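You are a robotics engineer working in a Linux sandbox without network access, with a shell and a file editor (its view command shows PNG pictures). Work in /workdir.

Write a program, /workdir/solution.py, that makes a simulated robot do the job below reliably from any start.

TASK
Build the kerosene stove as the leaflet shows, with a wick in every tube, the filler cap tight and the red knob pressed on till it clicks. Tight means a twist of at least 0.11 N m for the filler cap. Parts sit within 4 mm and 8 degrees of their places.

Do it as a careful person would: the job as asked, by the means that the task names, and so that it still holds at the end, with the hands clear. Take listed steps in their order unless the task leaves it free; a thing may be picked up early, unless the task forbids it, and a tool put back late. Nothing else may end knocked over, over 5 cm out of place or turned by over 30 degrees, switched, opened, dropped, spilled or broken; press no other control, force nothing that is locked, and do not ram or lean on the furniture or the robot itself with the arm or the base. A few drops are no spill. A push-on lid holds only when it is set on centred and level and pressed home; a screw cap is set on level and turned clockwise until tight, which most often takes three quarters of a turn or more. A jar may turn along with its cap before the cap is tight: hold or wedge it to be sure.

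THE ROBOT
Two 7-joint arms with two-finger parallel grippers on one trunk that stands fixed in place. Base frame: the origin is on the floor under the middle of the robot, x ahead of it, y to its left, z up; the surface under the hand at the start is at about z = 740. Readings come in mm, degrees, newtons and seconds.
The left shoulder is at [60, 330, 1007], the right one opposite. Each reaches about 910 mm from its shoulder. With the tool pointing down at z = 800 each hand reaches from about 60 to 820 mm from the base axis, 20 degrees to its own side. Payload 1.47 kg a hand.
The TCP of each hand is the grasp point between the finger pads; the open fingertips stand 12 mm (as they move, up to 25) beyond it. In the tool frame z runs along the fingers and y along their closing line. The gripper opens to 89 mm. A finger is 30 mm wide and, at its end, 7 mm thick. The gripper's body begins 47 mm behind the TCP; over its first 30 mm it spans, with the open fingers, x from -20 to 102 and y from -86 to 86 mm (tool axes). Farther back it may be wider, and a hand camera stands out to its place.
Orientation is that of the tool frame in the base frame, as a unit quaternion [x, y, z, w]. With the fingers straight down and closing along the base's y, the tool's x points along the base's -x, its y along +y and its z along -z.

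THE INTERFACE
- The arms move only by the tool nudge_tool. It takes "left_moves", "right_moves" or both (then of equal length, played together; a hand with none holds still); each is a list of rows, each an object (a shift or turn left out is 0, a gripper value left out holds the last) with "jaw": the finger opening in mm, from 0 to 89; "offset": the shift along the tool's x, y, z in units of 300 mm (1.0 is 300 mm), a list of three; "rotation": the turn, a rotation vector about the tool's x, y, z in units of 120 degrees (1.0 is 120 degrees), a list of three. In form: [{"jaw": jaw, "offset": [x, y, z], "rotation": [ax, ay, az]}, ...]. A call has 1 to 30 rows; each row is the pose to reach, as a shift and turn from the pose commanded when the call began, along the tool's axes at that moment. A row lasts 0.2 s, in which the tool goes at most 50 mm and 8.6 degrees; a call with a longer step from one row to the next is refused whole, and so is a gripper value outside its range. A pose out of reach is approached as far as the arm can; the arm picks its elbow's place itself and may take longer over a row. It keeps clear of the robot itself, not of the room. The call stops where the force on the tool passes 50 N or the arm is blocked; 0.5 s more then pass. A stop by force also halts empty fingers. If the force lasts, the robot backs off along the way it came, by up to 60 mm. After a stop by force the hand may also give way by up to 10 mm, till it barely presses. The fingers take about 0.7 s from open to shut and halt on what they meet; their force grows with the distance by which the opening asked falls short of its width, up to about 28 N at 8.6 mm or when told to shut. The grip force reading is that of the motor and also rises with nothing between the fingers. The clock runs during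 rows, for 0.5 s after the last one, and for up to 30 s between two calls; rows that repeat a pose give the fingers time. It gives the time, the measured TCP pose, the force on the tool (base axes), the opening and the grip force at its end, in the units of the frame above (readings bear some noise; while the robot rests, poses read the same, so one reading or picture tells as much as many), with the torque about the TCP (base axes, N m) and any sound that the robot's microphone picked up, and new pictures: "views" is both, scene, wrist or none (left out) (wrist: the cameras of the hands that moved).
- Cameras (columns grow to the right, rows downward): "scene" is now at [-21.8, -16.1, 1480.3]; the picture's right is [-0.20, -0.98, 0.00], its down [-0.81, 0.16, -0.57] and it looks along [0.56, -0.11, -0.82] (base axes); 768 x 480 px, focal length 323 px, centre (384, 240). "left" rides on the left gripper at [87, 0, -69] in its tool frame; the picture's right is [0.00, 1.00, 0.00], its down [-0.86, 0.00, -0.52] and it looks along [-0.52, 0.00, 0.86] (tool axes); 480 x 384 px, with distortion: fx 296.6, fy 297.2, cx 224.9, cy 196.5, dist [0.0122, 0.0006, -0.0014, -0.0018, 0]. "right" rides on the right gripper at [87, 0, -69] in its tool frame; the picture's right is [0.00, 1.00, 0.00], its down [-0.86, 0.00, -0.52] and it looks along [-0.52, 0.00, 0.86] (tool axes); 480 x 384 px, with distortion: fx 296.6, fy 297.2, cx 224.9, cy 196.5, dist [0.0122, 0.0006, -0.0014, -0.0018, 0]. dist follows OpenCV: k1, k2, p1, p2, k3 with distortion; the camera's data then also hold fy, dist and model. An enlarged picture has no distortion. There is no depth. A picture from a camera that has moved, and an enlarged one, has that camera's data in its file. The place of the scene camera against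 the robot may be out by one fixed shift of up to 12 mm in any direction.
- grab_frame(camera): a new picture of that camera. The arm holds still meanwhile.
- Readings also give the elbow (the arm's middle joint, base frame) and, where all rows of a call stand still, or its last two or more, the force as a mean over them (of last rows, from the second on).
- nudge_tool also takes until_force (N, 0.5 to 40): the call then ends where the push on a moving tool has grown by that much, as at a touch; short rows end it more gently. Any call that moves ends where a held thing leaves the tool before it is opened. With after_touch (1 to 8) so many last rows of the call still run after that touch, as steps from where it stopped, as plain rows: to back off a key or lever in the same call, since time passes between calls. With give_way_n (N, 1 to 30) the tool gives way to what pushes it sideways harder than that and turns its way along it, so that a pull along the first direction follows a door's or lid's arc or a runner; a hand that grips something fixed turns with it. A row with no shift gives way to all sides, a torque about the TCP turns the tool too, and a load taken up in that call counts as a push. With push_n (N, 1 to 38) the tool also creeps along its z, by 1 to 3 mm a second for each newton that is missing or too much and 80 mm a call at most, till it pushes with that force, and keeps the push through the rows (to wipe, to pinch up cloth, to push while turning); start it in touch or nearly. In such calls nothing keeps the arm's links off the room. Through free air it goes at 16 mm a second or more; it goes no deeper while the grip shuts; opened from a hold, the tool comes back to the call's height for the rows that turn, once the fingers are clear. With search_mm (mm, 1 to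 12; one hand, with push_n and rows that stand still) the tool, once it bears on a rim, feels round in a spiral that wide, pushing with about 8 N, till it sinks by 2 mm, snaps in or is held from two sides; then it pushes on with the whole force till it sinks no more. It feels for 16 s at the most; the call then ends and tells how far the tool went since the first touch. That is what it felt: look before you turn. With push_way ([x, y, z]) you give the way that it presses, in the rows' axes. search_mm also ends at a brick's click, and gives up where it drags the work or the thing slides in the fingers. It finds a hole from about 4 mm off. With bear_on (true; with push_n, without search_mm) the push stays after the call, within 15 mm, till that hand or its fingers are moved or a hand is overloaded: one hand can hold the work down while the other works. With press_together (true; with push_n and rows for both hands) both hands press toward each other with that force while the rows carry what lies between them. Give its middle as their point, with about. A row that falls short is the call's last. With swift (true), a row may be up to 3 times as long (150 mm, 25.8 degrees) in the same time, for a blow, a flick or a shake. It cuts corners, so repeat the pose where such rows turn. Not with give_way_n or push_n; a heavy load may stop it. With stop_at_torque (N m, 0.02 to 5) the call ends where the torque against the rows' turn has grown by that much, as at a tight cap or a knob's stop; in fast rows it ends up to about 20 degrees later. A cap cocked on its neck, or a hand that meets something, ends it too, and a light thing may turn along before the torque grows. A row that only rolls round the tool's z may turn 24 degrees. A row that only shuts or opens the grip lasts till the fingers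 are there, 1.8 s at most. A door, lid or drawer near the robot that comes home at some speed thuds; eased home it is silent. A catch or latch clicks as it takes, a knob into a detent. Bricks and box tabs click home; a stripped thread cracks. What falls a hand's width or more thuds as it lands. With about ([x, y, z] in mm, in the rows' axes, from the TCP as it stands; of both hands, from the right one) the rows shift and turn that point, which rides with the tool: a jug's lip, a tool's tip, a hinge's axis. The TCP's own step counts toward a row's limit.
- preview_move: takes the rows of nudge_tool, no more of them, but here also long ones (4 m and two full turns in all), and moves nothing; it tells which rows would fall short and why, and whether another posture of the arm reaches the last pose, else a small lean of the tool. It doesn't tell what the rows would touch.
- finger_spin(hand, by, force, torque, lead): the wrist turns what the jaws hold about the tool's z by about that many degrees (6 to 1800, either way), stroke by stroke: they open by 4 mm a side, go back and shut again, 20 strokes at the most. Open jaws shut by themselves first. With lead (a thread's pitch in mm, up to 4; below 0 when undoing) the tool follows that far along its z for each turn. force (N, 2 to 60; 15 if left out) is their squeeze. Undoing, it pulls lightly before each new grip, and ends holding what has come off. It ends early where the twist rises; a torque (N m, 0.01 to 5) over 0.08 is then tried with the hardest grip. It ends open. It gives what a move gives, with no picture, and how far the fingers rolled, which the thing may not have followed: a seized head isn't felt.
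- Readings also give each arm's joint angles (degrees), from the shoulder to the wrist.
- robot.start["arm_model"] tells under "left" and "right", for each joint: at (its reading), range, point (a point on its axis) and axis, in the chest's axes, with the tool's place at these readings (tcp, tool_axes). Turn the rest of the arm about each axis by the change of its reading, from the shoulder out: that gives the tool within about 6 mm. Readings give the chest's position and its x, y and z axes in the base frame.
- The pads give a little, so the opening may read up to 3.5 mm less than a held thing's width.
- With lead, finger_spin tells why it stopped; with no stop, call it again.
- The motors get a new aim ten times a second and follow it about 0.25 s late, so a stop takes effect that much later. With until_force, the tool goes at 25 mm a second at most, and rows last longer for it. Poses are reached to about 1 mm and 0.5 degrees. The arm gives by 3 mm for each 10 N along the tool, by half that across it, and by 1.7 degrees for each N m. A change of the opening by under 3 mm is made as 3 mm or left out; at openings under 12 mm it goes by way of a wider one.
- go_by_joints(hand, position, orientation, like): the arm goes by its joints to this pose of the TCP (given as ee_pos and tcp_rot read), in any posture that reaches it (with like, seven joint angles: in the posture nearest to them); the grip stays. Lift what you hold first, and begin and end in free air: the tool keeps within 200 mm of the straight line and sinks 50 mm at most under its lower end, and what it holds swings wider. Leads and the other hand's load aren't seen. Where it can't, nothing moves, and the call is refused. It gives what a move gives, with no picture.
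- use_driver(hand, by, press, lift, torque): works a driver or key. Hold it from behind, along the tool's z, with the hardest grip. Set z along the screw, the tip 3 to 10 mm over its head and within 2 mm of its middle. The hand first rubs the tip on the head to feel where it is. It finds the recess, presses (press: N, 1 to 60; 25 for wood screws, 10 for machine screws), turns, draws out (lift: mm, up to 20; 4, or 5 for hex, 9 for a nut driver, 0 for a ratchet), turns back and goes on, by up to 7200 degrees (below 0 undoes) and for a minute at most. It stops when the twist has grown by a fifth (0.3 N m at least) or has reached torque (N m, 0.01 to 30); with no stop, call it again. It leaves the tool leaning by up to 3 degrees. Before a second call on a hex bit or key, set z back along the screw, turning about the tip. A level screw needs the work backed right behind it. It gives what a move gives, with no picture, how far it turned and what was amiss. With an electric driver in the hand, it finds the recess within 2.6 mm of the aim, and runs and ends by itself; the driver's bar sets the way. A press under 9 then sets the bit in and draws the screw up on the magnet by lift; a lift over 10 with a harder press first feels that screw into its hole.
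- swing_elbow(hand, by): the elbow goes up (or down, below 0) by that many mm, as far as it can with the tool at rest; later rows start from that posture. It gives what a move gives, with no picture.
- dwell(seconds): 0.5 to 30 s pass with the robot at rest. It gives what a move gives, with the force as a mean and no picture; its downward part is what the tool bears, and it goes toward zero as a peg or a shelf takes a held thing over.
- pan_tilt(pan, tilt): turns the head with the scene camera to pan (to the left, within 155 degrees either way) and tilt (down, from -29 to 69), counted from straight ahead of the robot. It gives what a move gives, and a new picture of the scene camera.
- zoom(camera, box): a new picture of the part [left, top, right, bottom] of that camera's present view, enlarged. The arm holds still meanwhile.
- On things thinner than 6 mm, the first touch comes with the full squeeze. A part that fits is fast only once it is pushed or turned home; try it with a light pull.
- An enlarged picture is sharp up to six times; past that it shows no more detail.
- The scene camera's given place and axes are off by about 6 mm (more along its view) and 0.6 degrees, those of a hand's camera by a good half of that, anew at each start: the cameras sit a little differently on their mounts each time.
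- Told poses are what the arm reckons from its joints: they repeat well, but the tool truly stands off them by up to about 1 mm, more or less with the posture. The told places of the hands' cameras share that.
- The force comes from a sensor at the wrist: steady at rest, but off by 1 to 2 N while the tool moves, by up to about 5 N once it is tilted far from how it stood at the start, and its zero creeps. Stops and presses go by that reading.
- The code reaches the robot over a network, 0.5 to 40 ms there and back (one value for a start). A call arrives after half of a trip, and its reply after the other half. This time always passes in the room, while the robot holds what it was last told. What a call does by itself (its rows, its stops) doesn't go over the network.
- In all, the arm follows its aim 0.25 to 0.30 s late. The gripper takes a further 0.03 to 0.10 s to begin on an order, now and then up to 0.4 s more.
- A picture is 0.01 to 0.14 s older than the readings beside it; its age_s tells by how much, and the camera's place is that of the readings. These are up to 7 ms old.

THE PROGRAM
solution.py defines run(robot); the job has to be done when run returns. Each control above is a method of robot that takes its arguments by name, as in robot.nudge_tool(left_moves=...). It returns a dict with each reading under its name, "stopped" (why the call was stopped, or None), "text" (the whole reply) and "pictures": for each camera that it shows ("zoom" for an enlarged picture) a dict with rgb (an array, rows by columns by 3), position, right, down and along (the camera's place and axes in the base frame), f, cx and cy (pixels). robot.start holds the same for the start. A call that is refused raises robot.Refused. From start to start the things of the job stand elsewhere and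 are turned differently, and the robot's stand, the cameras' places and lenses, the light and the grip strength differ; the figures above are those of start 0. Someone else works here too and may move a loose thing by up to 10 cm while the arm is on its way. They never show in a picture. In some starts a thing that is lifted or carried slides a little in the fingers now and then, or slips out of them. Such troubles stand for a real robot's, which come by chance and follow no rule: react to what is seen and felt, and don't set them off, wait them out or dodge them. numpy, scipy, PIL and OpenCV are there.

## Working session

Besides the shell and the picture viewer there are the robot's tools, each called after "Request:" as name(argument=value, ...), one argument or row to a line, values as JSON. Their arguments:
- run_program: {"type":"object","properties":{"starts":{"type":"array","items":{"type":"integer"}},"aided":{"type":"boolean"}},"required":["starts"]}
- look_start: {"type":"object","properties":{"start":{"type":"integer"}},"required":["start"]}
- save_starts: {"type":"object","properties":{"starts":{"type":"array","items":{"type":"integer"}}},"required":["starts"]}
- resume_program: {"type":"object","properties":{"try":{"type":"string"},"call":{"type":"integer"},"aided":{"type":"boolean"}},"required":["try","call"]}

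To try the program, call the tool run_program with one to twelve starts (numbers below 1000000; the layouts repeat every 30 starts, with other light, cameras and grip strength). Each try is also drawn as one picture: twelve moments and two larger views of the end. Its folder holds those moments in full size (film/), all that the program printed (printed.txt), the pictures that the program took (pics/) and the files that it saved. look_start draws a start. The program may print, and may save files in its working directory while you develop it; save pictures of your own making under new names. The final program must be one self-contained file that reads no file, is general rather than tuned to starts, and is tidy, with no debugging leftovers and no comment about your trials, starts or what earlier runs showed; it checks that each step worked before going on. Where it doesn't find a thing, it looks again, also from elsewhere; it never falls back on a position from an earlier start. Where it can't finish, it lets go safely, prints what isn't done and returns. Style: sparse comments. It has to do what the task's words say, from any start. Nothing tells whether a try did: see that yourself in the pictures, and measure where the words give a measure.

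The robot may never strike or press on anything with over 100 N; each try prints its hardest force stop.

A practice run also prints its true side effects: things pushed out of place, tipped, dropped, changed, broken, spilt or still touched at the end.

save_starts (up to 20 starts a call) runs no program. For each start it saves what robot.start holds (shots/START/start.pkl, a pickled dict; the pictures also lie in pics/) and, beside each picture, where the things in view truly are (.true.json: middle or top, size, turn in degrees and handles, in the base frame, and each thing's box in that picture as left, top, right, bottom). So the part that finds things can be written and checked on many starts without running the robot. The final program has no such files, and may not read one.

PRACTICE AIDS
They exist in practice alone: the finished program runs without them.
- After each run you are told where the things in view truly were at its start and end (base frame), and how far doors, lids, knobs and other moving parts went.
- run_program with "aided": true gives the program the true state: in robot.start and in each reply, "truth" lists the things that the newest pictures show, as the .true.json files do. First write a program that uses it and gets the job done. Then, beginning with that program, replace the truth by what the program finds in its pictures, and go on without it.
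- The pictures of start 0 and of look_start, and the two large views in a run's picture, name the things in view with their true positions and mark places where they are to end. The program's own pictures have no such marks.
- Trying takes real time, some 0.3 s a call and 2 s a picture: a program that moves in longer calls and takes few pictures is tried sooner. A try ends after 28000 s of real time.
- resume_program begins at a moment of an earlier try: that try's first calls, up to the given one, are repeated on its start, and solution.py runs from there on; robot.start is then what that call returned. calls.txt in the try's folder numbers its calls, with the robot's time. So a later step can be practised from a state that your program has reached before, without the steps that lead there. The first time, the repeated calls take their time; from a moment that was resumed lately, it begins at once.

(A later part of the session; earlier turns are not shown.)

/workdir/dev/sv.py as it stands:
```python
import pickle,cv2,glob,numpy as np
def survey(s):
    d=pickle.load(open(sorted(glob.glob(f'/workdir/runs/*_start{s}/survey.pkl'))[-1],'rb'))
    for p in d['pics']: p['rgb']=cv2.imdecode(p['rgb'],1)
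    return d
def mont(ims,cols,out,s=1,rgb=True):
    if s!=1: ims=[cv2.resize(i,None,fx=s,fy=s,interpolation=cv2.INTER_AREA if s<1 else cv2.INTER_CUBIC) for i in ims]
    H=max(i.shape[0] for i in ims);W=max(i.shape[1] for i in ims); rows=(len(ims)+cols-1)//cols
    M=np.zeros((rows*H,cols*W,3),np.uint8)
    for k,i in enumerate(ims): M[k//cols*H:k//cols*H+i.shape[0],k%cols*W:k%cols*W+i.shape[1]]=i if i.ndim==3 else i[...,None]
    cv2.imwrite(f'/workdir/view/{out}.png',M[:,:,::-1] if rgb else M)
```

View /workdir/runs/024_start135/film.png

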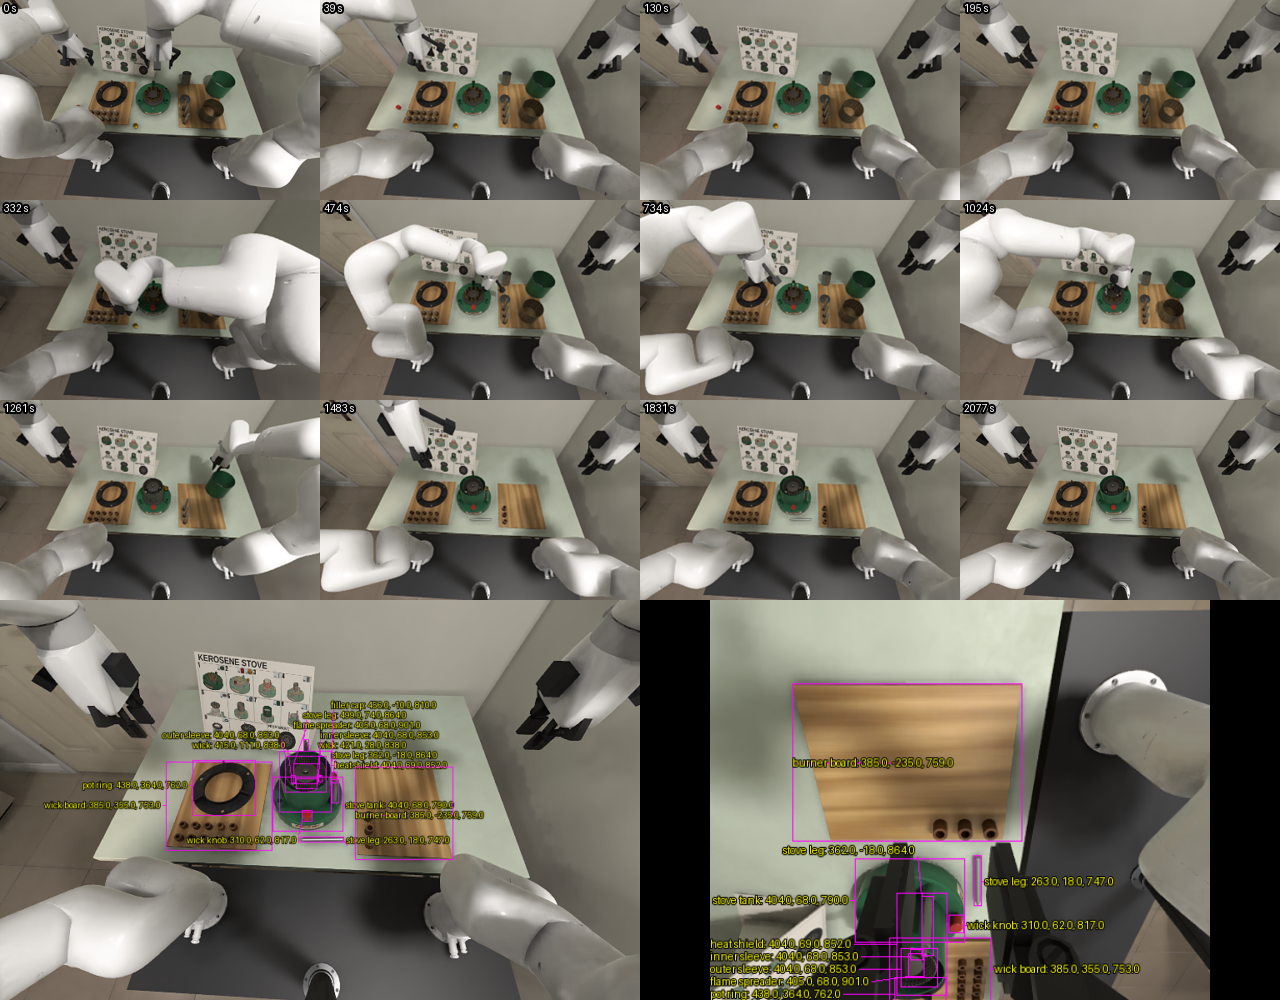

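View /workdir/runs/024_start136/film.png

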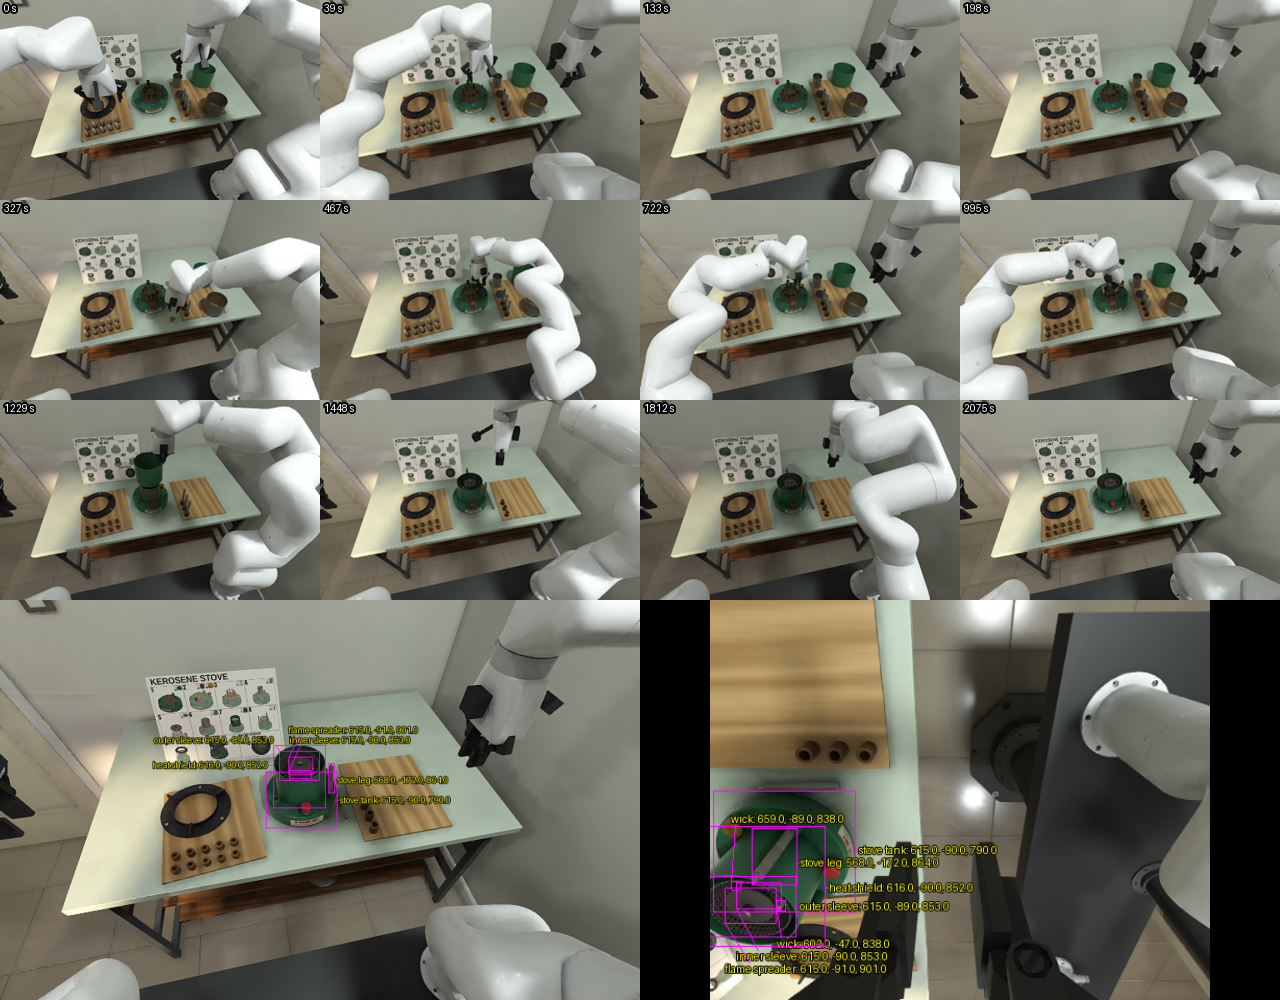

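View /workdir/runs/024_start137/film.png

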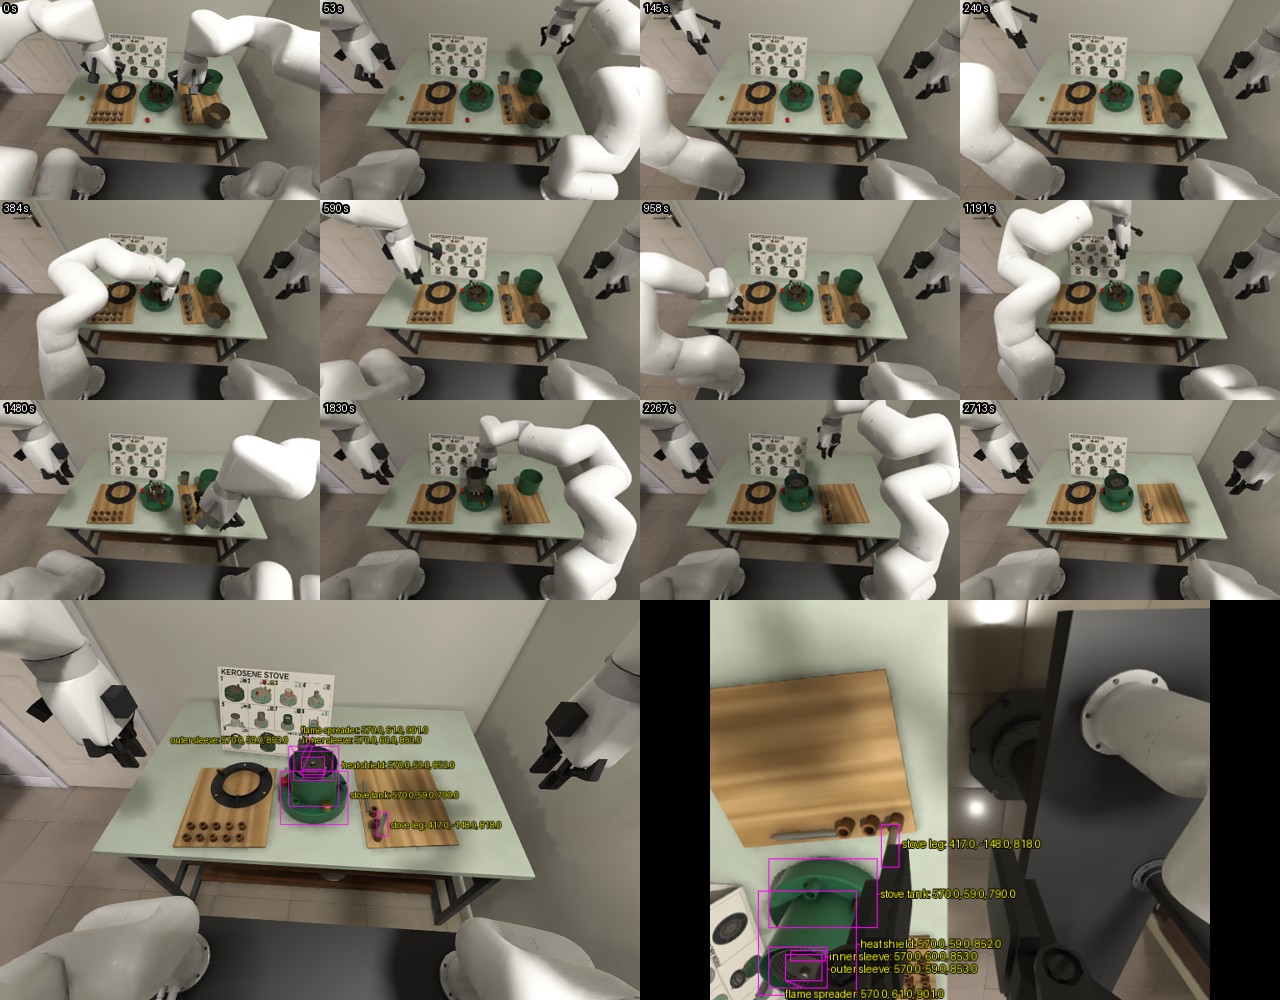

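```bash
cd /workdir && cat src/10_shapes.py | sed -n 95,196p; sed -n 1286,1294p runs/024_start137/log.txt | cut -c1-250; cat dev/off.py
```

```text
        return np.vstack(rings)


def tube(radius, bottom, top, bore=0.0, rims=(), wall=None):
    return Shape([(0, 0, radius, bore, bottom, top)], [(0, 0) + rim for rim in rims],
                 [(0, 0, radius) + wall] if wall else [])


def sleeve(radius, height, wall, holes=0.0):
    bore = radius - wall
    rims = [(0, 0, r, z) for r in (radius, bore) for z in (height, 0)]
    return Shape([(0, 0, radius, bore, 0, height)], rims, [(0, 0, radius, 0, height)], holes=holes)


def fins(angles):
    shape = Shape()
    for angle in angles:
        corners = carry(turn(z=angle), [[69.5, -3, 26], [103.3, -3, 26], [103.3, 3, 26], [69.5, 3, 26]])
        shape += Shape(lines=zip(corners, np.roll(corners, 1, 0)))
        for radius in range(72, 103, 4):
            shape += tube(2.8, 0, 26).around(radius, [angle])
    return shape


WICK_CIRCLE, RIM_CIRCLE = 44.0, 94.0
TUBE_ANGLES, SOCKET_ANGLES, NECK_ANGLE = range(0, 360, 36), (60, 180, 300), 120

TANK = (tube(110.5, 0, 52, rims=[(111.2, 52)]) + tube(107, 52, 55) + tube(68.3, 55, 63, rims=[(68.3, 63)])
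        + tube(53, 63, 71, rims=[(53.1, 71)]) + tube(26.5, 71, 79, rims=[(26.5, 79)])
        + tube(7.8, 71, 100, 6.0, [(7.7, 100), (5.6, 99)], (74, 98)).around(WICK_CIRCLE, TUBE_ANGLES)
        + tube(11, 55, 84, 8, [(10.9, 84), (7.6, 83.3)], (62, 82)).around(RIM_CIRCLE, SOCKET_ANGLES)
        + (tube(10.8, 61, 71, 7.9, [(10.8, 71), (7.9, 71)]) + tube(14, 55, 61, rims=[(14, 61)])
           ).around(RIM_CIRCLE, [NECK_ANGLE])
        + (tube(8, 55, 65, rims=[(8, 65)], wall=(57, 64)) + tube(3.5, 65, 75, wall=(66, 73))).around(RIM_CIRCLE, [0]))
KNOB = (tube(13, 0, 13, rims=[(13, 0)], wall=(1, 12)) + tube(11.6, 21, 23, rims=[(11.6, 23)])
        + tube(13.8, 13, 21, rims=[(13.8, 13), (13.8, 21)], wall=(13.5, 20.5)))
KNOB_HOLE = tube(13, 0, 21, rims=[(4, 0)])
CAP = tube(15.1, 0, 16, rims=[(15.05, 16), (15.2, 0)], wall=(1, 14))
CAP_HOLE = tube(15.1, 0, 16, rims=[(11.8, 0)])
WICK = tube(5, 0, 52.4, rims=[(4.4, 52.4), (4.9, 2)], wall=(2, 51))
WICK_HOLDER = tube(11.2, 0, 18.4, rims=[(11.2, 18.4), (11.2, 0)], wall=(1, 17))
LEG_PIN = tube(7, 0, 125) + tube(3.9, 125, 131.5, wall=(126, 131.5)) + tube(1.5, 131.5, 138, rims=[(1.5, 138)])
LEG = LEG_PIN + Shape(rims=[(0, 0, 6.8, 125), (0, 0, 7, 1)], walls=[(0, 0, 7, 2, 124)])
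LEG_HOLDER = tube(13.2, 0, 30, rims=[(13.2, 30), (13.2, 0)], wall=(1, 29))
INNER, OUTER, SHIELD = sleeve(31.5, 85, 2.5, 4.5), sleeve(58, 100, 2.5, 4.5), sleeve(73.5, 115, 2.3)
SPREADER = tube(35, 8, 10.4, rims=[(35, 10.4)]) + tube(26, 0, 8) + tube(8.8, 10.4, 25, 0, [(8.6, 25)], (12, 24))
RING = (tube(107.6, 0, 2.3, 65.9, [(107.6, 2), (66.1, 0)]) + tube(69.4, 2.3, 15.2, 65.7, [(69.4, 15.2), (65.7, 15.2)])
        + Shape(rims=[polar(RIM_CIRCLE, a) + (5, 2) for a in (0, 120, 240)]) + fins((60, 180, 300)))


def sheet(lines):
    """Lines (across, up, across, up) on the leaflet, which leans back from its foot."""
    return Shape(lines=[carry(turn(y=30), [[0, a, b], [0, c, d]]) for a, b, c, d in lines])


LEAFLET = sheet([(-210, up, 210, up) for up in (1, 95, 183, 270, 300)] + [(y, 0, y, 300) for y in (-210, 210)]
                + [(101, 8, 101, 270), (0, 95, 0, 270), (-101, 95, -101, 270), (-52, 8, -52, 95)])
LEAFLET_BULK = (sheet([(-212, up, 212, up) for up in range(0, 306, 8)])
                + Shape(lines=[([x, y, 0], [x, y, min(x, 300 - x) * 1.73]) for y in (-212, 212)
                               for x in range(10, 300, 10)]))


LINK_RADIUS = 65.0


def fingertip(width):
    """How far the fingertips stand beyond the TCP."""
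    return np.sqrt(55 ** 2 - (width / 2 - 10) ** 2) - 30.7


@functools.lru_cache(maxsize=256)
def hand_boxes(width):
    """The hand as boxes in the tool frame: their middles and half sizes."""
    tip, inner = fingertip(width), width / 2
    knuckle = 56 + width / 3
    finger = [(15.7, inner, inner + 6.5, tip - 40, tip), (8, inner, inner + 13, tip - 45, tip - 7),
              (12, inner, inner + 22, tip - 53, tip - 38), (19, 0, knuckle - 14, tip - 64, tip - 48),
              (19, 0, knuckle, tip - 95, tip - 58)]
    boxes = [(-x, x, side * y0, side * y1, z0, z1) for x, y0, y1, z0, z1 in finger for side in (1, -1)]
    boxes += [(-37, 37, -52, 52, -170, -56), (-57, -30, -25, 25, -125, -78), (72, 111, -15, 15, -104, -61),
              (30, 95, -10, 10, -135, -90), (-52, 52, -52, 52, -300, -150)]
    bounds = np.array(boxes, float).reshape(-1, 3, 2)
    return bounds.mean(2), np.abs(bounds[..., 1] - bounds[..., 0]) / 2


def hand_distance(pose, width, points):
    middle, half = hand_boxes(round(width))
    local = carry(inverse(pose), points)
    local = local[(local > (middle - half).min(0) - 25).all(1) & (local < (middle + half).max(0) + 25).all(1)]
    outside = np.abs(local[:, None] - middle) - half
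    return (norm(np.maximum(outside, 0)) + np.minimum(outside.max(2), 0)).min(initial=25)


def hand_hides(pose, width, points, eye):
    middle, half = hand_boxes(round(width))
    local, eye = carry(inverse(pose), points), carry(inverse(pose), eye)
    apart = (np.abs(eye - middle) > half + 12).any(1)
    middle, half = middle[apart], half[apart] + 0.5
    ray = (eye - local + 1e-9)[:, None]
    near, far = np.sort([(middle - half - local[:, None]) / ray, (middle + half - local[:, None]) / ray], 0)
    return (np.minimum(far.min(2), 1) - np.maximum(near.max(2), 0) > 0.01).any(1)

plan leg cost 46.0 right slant 36 60 wind 164 251 open 30 level 85 stopover False cpu 455
   preview every row is in reach
  travel right at 1150 2 2 to [ 595.08 -125.51  811.07]
    play28 t 2179.7 r [594.2, -126.3, 811.0] y-175 l36 F [0.8, -1.1, 0.1] Tz -0.06 w 30.0 q [12, 55, -1, 61, 21, 93, -2] b70 e [-0.9 -0.8 -0.1] 
  fit153 refit q 0.81 [('r', 169, 0.82), ('s', 122, 0.79)] at [ 510.84 -123.32  755.99] d [-0.15  0.65  0.91] rot [ 0. -0. -0.] lean 90.0 sd [0.26 0.26 0.19 0.1  0.09]
    play3 t 2181.6 r [594.4, -125.2, 811.8] y-175 l36 F [0.8, -1.3, 0.0] Tz -0.07 w 30.0 q [12, 55, -1, 61, 21, 93, -2] b69 e [-0.5 -0.3 -0.2] 
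    play10 t 2184.0 r [594.1, -126.2, 783.3] y-175 l36 F [1.0, -1.5, 1.1] Tz -0.08 w 30.0 q [13, 57, -3, 61, 23, 90, -4] b70 e [-0.8 -1.3  7.5] ["stopped in row 9 (right hand): the force on the tool changed by as much as was asked; the commanded pose
    play6 t 2185.7 r [595.2, -124.6, 811.5] y-175 l36 F [0.8, -1.3, 0.3] Tz -0.08 w 30.0 q [13, 55, -2, 60, 23, 93, -3] b69 e [ 0.3  0.3 -0.5] 
TROUBLE the fingers met something on the way to the leg
import sys,glob,time,json,os; sys.path.insert(0,'/workdir/dev')
from sv import *
OFFLINE=True
for f in sorted(glob.glob('/workdir/src/[0-9]*.py')): exec(compile(open(f).read(),f,'exec'))
class FakeArm:
    pose=np.eye(4)
def rundir(s): return sorted(glob.glob(f'/workdir/runs/{s}*' if '_' in str(s) else f'/workdir/runs/*_start{s}'))[-1]
def picture(f):
    p=json.load(open(f[:-4]+'.json')); p['rgb']=cv2.imread(f)[...,::-1].copy(); return p
def cameras(d):
    return {n:Camera(n,picture(f'{d}/pics/000_{n}.png'),FakeArm() if n!='scene' else None) for n in ('left','right','scene')}
def draw(fit,v,z=2,pad=20,size=None):
    o=Outline(v,fit.shape,fit.pose,fit.axes,fit.others,3,fit.slips.get(v,np.zeros(2)))
    if not o.count: return np.zeros((10,10,3),np.uint8)
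    lo=np.maximum(o.pixels.min(0)-pad,0).astype(int); hi=np.minimum(o.pixels.max(0)+pad,v.size).astype(int)
    if size: z=size/max(hi-lo)
    im=cv2.resize(((v.rgb[lo[1]:hi[1],lo[0]:hi[0]]/255)**.75*255).astype(np.uint8),None,fx=z,fy=z,interpolation=cv2.INTER_CUBIC)
    for q in o.pixels: cv2.circle(im,tuple(np.round((q-lo+.5)*z-.5).astype(int).tolist()),1 if z>2.5 else 0,(255,0,255),-1)
    return im
def dumps(d):
    out=[]
    with open(f'{d}/dump.pkl','rb') as f:
        while True:
            try: out.append(pickle.load(f))
            except EOFError: return out
def things_of(rows):
    shapes={'leaflet':LEAFLET_BULK}
    out=[Part(KINDS[n],p) if n in KINDS else Thing(shapes.get(n,WICK_HOLDER),p) for n,p,s in rows]
    for t,r in zip(out,rows): t.seat=r[2]; t.name=r[0]
    return out
def notes(s,tag='bench'):
    """list of (bench, views) as noted in a run"""
    d=rundir(s); D=dumps(d); files=sorted(glob.glob(f'{d}/pics/*_zoom.png'),key=lambda f:int(os.path.basename(f).split('_')[0])); meta={m[0]:m for t,m in D if t=='view'}
    files=files[len(files)-len(meta):]
    for t,n in D:
        if t!=tag: continue
        cams=cameras(d)
        for k,c in cams.items(): c.error,c.white=n['cameras'][k]
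        b=Bench.__new__(Bench); b.cameras=cams; b.arms=[]; b.boards=n['boards']; b.tank=Part(STOVE,n['tank'])
        b.loose,b.fitted,b.fixtures=(things_of(n[g]) for g in ('loose','fitted','fixtures'))
        vs=[]
        for i in n['views']:
            v=View(picture(files[i-1]),cams[meta[i][1]],*meta[i][2:4]); v.number=i; vs.append(v)
        yield b,vs
def crop(v,point,r,size=150):
    c=v.project(point); h=int(r*v.scale(point))
    return cv2.resize(cv2.getRectSubPix(((v.rgb/255)**.75*255).astype(np.uint8),(2*h,2*h),tuple(map(float,c))),(size,size),interpolation=cv2.INTER_AREA if 2*h>size else cv2.INTER_CUBIC)
def label(im,t):
    im=np.ascontiguousarray(im); cv2.putText(im,str(t),(2,11),0,.4,(255,255,0),1); return im
def _views(d,D):
    files=sorted(glob.glob(f'{d}/pics/*_zoom.png'),key=lambda f:int(os.path.basename(f).split('_')[0])); meta={m[0]:m for t,m in D if t=='view'}
    files=files[len(files)-len(meta):]
    cams=cameras(d)
    n=next(n for t,n in D if t=='bench')
    for k,c in cams.items(): c.white=n['cameras'][k][1]
    def view(i,pose,play):
        v=View(picture(files[i-1]),cams[meta[i][1]],*meta[i][2:4]); v.number=i; v.told=pose; v.play=play; return v
    return view
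def thing(n,p): return (Leaflet if n=='LEAFLET_BULK' else Thing)(globals()[n],p)
def fits(s,want=lambda r:True,tag='fit'):
    """records of fits in a run, with views and others rebuilt"""
    d=rundir(s); D=dumps(d); view=_views(d,D)
    for t,r in D:
        if t==tag and want(r):
            r=dict(r,run=d.split('start')[1]); r['views']=[view(*v) for v in r['views']]; r['others']=[thing(*o) for o in r['others'] if o[0]]
            yield r
def asfit(r,pose=None):
    return Fit(globals()[r['shape']],r['pose'] if pose is None else pose,r['axes'],r['doubt'],r['views'],r['others'])
```

```bash
cd /workdir && for d in runs/0{19,20,21,22,23}_*; do n=$(grep -c "slipped out" $d/printed.txt); h=$(grep -c "####" $d/log.txt); echo "$(basename $d) harness=$h $(grep 'slipped out' $d/printed.txt | sed 's/Trying again: the //; s/ slipped out of the fingers.//' | tr '\n' ',') | $(tail -1 $d/printed.txt | cut -c1-60)"; done; ls runs | cut -c1-3 | uniq -c | tr '\n' ' '; cat dev/p_drop.py
```

```text
019_start66 harness=0  | <run_path>.Trouble: out of reach
019_start72 harness=0  | Refused: row 21 steps farther than a row can; nothing moved
020_start66 harness=1  | Not done: 1 x red knob, 10 x wick, 1 x inner sleeve, 1 x fla
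020_start72 harness=0  | <run_path>.Trouble: out of reach
021_start101 harness=0  | Not done: 1 x inner sleeve, 1 x flame spreader, 1 x outer sl
021_start84 harness=0  | Not done: 3 x leg, 1 x pot ring.
021_start85 harness=0 flame spreader, | The stove is built.
021_start86 harness=0  | The stove is built.
021_start87 harness=0  | Not done: 3 x leg, 1 x pot ring.
021_start88 harness=0  | The stove is built.
021_start89 harness=0  | The stove is built.
021_start99 harness=0  | Not done: 1 x inner sleeve, 1 x flame spreader, 1 x outer sl
022_start114 harness=0 heat shield, | The stove is built.
022_start117 harness=0  | The stove is built.
022_start120 harness=0  | The stove is built.
022_start121 harness=0  | The stove is built.
022_start122 harness=0  | The stove is built.
022_start123 harness=0  | Not done: 3 x leg, 1 x pot ring.
022_start129 harness=0 filler cap, | Not done: 1 x filler cap, 10 x wick, 1 x inner sleeve, 1 x f
022_start131 harness=0  | The stove is built.
023_start124 harness=0  | The stove is built.
023_start125 harness=0  | The stove is built.
023_start126 harness=0  | Not done: 1 x wick, 1 x inner sleeve, 1 x flame spreader, 1 
023_start127 harness=0  | The stove is built.
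023_start128 harness=0 pot ring, | The stove is built.
023_start130 harness=0 wick,wick, | Not done: 1 x wick, 1 x inner sleeve, 1 x flame spreader, 1 
023_start132 harness=0 heat shield, | The stove is built.
023_start133 harness=0  | The stove is built.
      1 002       1 004       1 005       1 006       1 007       1 008       1 009       2 010      12 011       1 012       8 013      12 014       2 015       2 016       4 017       2 018       2 019       2 020       8 021       8 022       8 023       6 024 

_dice = [None]
_play = Arm.play
_dropped = {}
CHANCE = {'wick': 0.25, 'leg': 0.35, 'red knob': 0.3, 'filler cap': 0.3}
def _faulty(self, poses, jaw=None, **options):
    part = self.load
    if _dice[0] is None:
        _dice[0] = np.random.default_rng(int(self.robot.start['pictures']['scene']['rgb'].sum()) % 100000)
    if part is not None and not options and jaw is None and len(poses) > 3 and not np.allclose(poses[0], poses[-1], atol=0.5):
        if id(part) not in _dropped:
            _dropped[id(part)] = [part, _dice[0].integers(2, 18) if _dice[0].random() < CHANCE.get(part.kind.name, 0.4) and sum(p.kind is part.kind and n == -2 for p, n in _dropped.values()) < min(part.kind.count, 3) else -1]
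        k = _dropped[id(part)][1]
        if k >= len(poses):
            _dropped[id(part)][1] -= len(poses)
        elif k >= 0:
            _dropped[id(part)][1] = -2
            rows = self.rows(poses[:k + 2]); width = self.width
            for r in rows[max(k - 1, 0):]: r['jaw'] = max(width + 5, 12)
            self.reply = self.robot.nudge_tool(**{f'{self.name}_moves': rows}); self.aim = self.pose
            log('#### dropped', part.kind.name, (self.pose @ self.hold)[:3, 3])
            if self.jaws(0) > 1.5: log('#### still held')
            raise Trouble('still held after the drop')
    return _play(self, poses, jaw, **options)
Arm.play = _faulty
```

```bash
cd /workdir && for d in runs/00[5-9]_* runs/01[0-8]_*; do [ -f $d/printed.txt ] && echo "$(basename $d) $(grep -ciE 'slipped out|lost|dropped' $d/printed.txt) $(grep -iE 'slipped out|lost|dropped' $d/printed.txt | cut -c1-70 | tr '\n' ',' | cut -c1-200)"; done | awk '$2>0' | head -50; grep -h "lead\|leg" /dev/null; sed -n 916,928p runs/024_start135/log.txt | cut -c1-200
```

```text
plan leg cost 4.7 right slant 0 0 wind 244 246 open 30 level 103 stopover False cpu 273
   preview every row is in reach
  travel right at 993 2 2 to [ 250.47 -130.63  933.06]
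    play26 t 1394.2 r [251.4, -130.6, 932.6] y-70 l1 F [-0.2, -0.9, 1.0] Tz 0.0 w 30.0 q [61, -39, -13, 155, -10, 62, -54] b62 e [ 0.9  0.  -0.5] 
  fit158 refit q 0.78 [('r', 209, 0.78), ('s', 202, 0.78)] at [ 250.71 -130.6   748.88] d [-0.94  0.35  0.03] rot [0.1 0.3 0. ] lean 0.1 sd [0.38 0.52 0.19 0.07 0.08]
    play3 t 1396.2 r [251.5, -130.6, 932.7] y-70 l1 F [-0.1, -0.9, 0.8] Tz 0.01 w 30.0 q [61, -39, -13, 155, -10, 62, -54] b62 e [ 1.2 -0.1 -0.4] 
    play14 t 1399.6 r [251.1, -129.8, 875.2] y-70 l1 F [-0.1, -1.1, 1.0] Tz 0.0 w 29.6 q [61, -33, -15, 162, -11, 50, -54] b50 e [ 0.6  0.8 -0.9] 
    play3 t 1401.2 r [251.2, -129.7, 875.2] y-70 l0 F [-0.1, -0.9, 1.3] Tz 0.0 w 14.1 q [61, -33, -15, 162, -11, 50, -54] b50 e [ 0.7  0.9 -0.9] 
    play6 t 1403.0 r [250.9, -130.6, 927.3] y-70 l0 F [0.0, -0.9, 0.0] Tz -0.02 w 14.1 q [61, -38, -13, 156, -9, 62, -55] b61 e [ 0.5 -0.1 -0.8] 
spin cost 2.9 rise 0.0 spin 190
  travel right at 1067 2 2 to [353.   144.78 967.22]
#### dropped leg [285.5  -37.73 940.08]
    play3 t 1408.7 r [284.8, -38.1, 1067.1] y-63 l0 F [0.3, -1.2, 1.0] Tz 0.0 w 0.0 q [66, -22, -10, 122, -4, 79, -60] b80 e [ 0.  -0.2 -0.2] 
```

```bash
cd /workdir && cat dev/ed.py; sed -n 1,95p src/10_shapes.py | grep -n "def \|class " ; grep -c "#### dropped leg" runs/024_*/log.txt; cat src/05_dev.py | cut -c1-260
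```

```text
def sub(p,a,b,n=1):
    p='/workdir/src/'+p; t=open(p).read()
    assert t.count(a)>=1,('missing',p,a[:60])
    assert n==0 or t.count(a)==n,('count',t.count(a),a[:60])
    open(p,'w').write(t.replace(a,b))
def between(p,a,b,new):
    p='/workdir/src/'+p; t=open(p).read()
    i=t.index(a); j=t.index(b,i+1) if b else len(t)
    open(p,'w').write(t[:i]+new+t[j:])
4:def circle(x, y, radius, z, count):
10:def segment(start, end, count):
15:class Shape:
20:    def __init__(self, tubes=(), rims=(), walls=(), lines=(), holes=0.0):
24:    def __add__(self, other):
28:    def around(self, radius, angles):
34:    def moved(self, x, y, z):
40:    def edges(self, eye, spacing):
42:        def count(length, least):
56:    def hides(self, points, eye, grow=-0.2):
68:        def inside(r):
74:    def distance(self, points):
83:    def lowest(self, pose):
88:    def cloud(self):
runs/024_start134/log.txt:1
runs/024_start135/log.txt:1
runs/024_start136/log.txt:1
runs/024_start137/log.txt:1
runs/024_start138/log.txt:3
runs/024_start139/log.txt:1
import os  #DEV
VIEWS = [0]  #DEV
def note_view(view, picture):  #DEV
    VIEWS[0] += 1; view.number = VIEWS[0]  #DEV
    dump('view', (view.number, view.camera.name, view.hands, view.links))  #DEV
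def dump(tag, data):  #DEV
    if LOG:  #DEV
        with open('dump.pkl', 'ab') as f: pickle.dump((tag, data), f)  #DEV
def note_bench(bench, views, tag='bench'):  #DEV
    dump(tag, dict(views=[v.number for v in views], cameras={n: (c.error, c.white) for n, c in bench.cameras.items()}, tank=bench.tank.pose, boards=bench.boards,  #DEV
                   **{g: [(t.kind.name, t.pose, t.seat) if isinstance(t, Part) else ('leaflet' if t.shape is LEAFLET_BULK else 'holder', t.pose, None) for t in getattr(bench, g)] for g in ('loose', 'fitted', 'fixtures')}))  #DEV
def name_of(shape): return next((n for n, s in globals().items() if s is shape and n.isupper()), None)  #DEV
FITS = [0]  #DEV
def note_fit(tag, fit, before):  #DEV
    FITS[0] += 1; q = fit.quality(); ims = []  #DEV
    d = fit.pose @ inverse(before)  #DEV
    each = [(o.view.camera.name[0], int(o.count), round(float(o.support(np.zeros((1, 6)), 1.5)[0] / (o.count + 5)), 2)) for o in fit.outlines()]  #DEV
    log(f'  fit{FITS[0]} {tag} q {q:.2f}', each, 'at', fit.pose[:3, 3], 'd', fit.pose[:3, 3] - before[:3, 3], 'rot', turn_of(d).round(1), 'lean %.1f' % lean(fit.pose), 'sd', fit.spread[:5])  #DEV
    if tag != 'tank': dump('fit', dict(n=FITS[0], tag=tag, shape=name_of(fit.shape), start=fit.start, before=before, pose=fit.pose, axes=fit.axes, doubt=fit.doubt, q=q, views=[(v.number, v.pose, v.play) for v in fit.views], others=[(name_of(o.shape), o.pose) f
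    if tag == 'tank' and q > 0.55: return  #DEV
    for o in fit.outlines(5.0):  #DEV
        im = ((o.view.rgb / 255) ** 0.75 * 255).astype(np.uint8)[..., ::-1].copy()  #DEV
        for p in o.pixels: cv2.circle(im, tuple(np.round(p).astype(int).tolist()), 1, (255, 0, 255), -1)  #DEV
        ims.append(cv2.resize(im, None, fx=384 / im.shape[0], fy=384 / im.shape[0], interpolation=cv2.INTER_AREA))  #DEV
    if ims: cv2.imwrite(f'fit{FITS[0]:03d}_{tag}.jpg', np.hstack(ims), [cv2.IMWRITE_JPEG_QUALITY, 80])  #DEV
```

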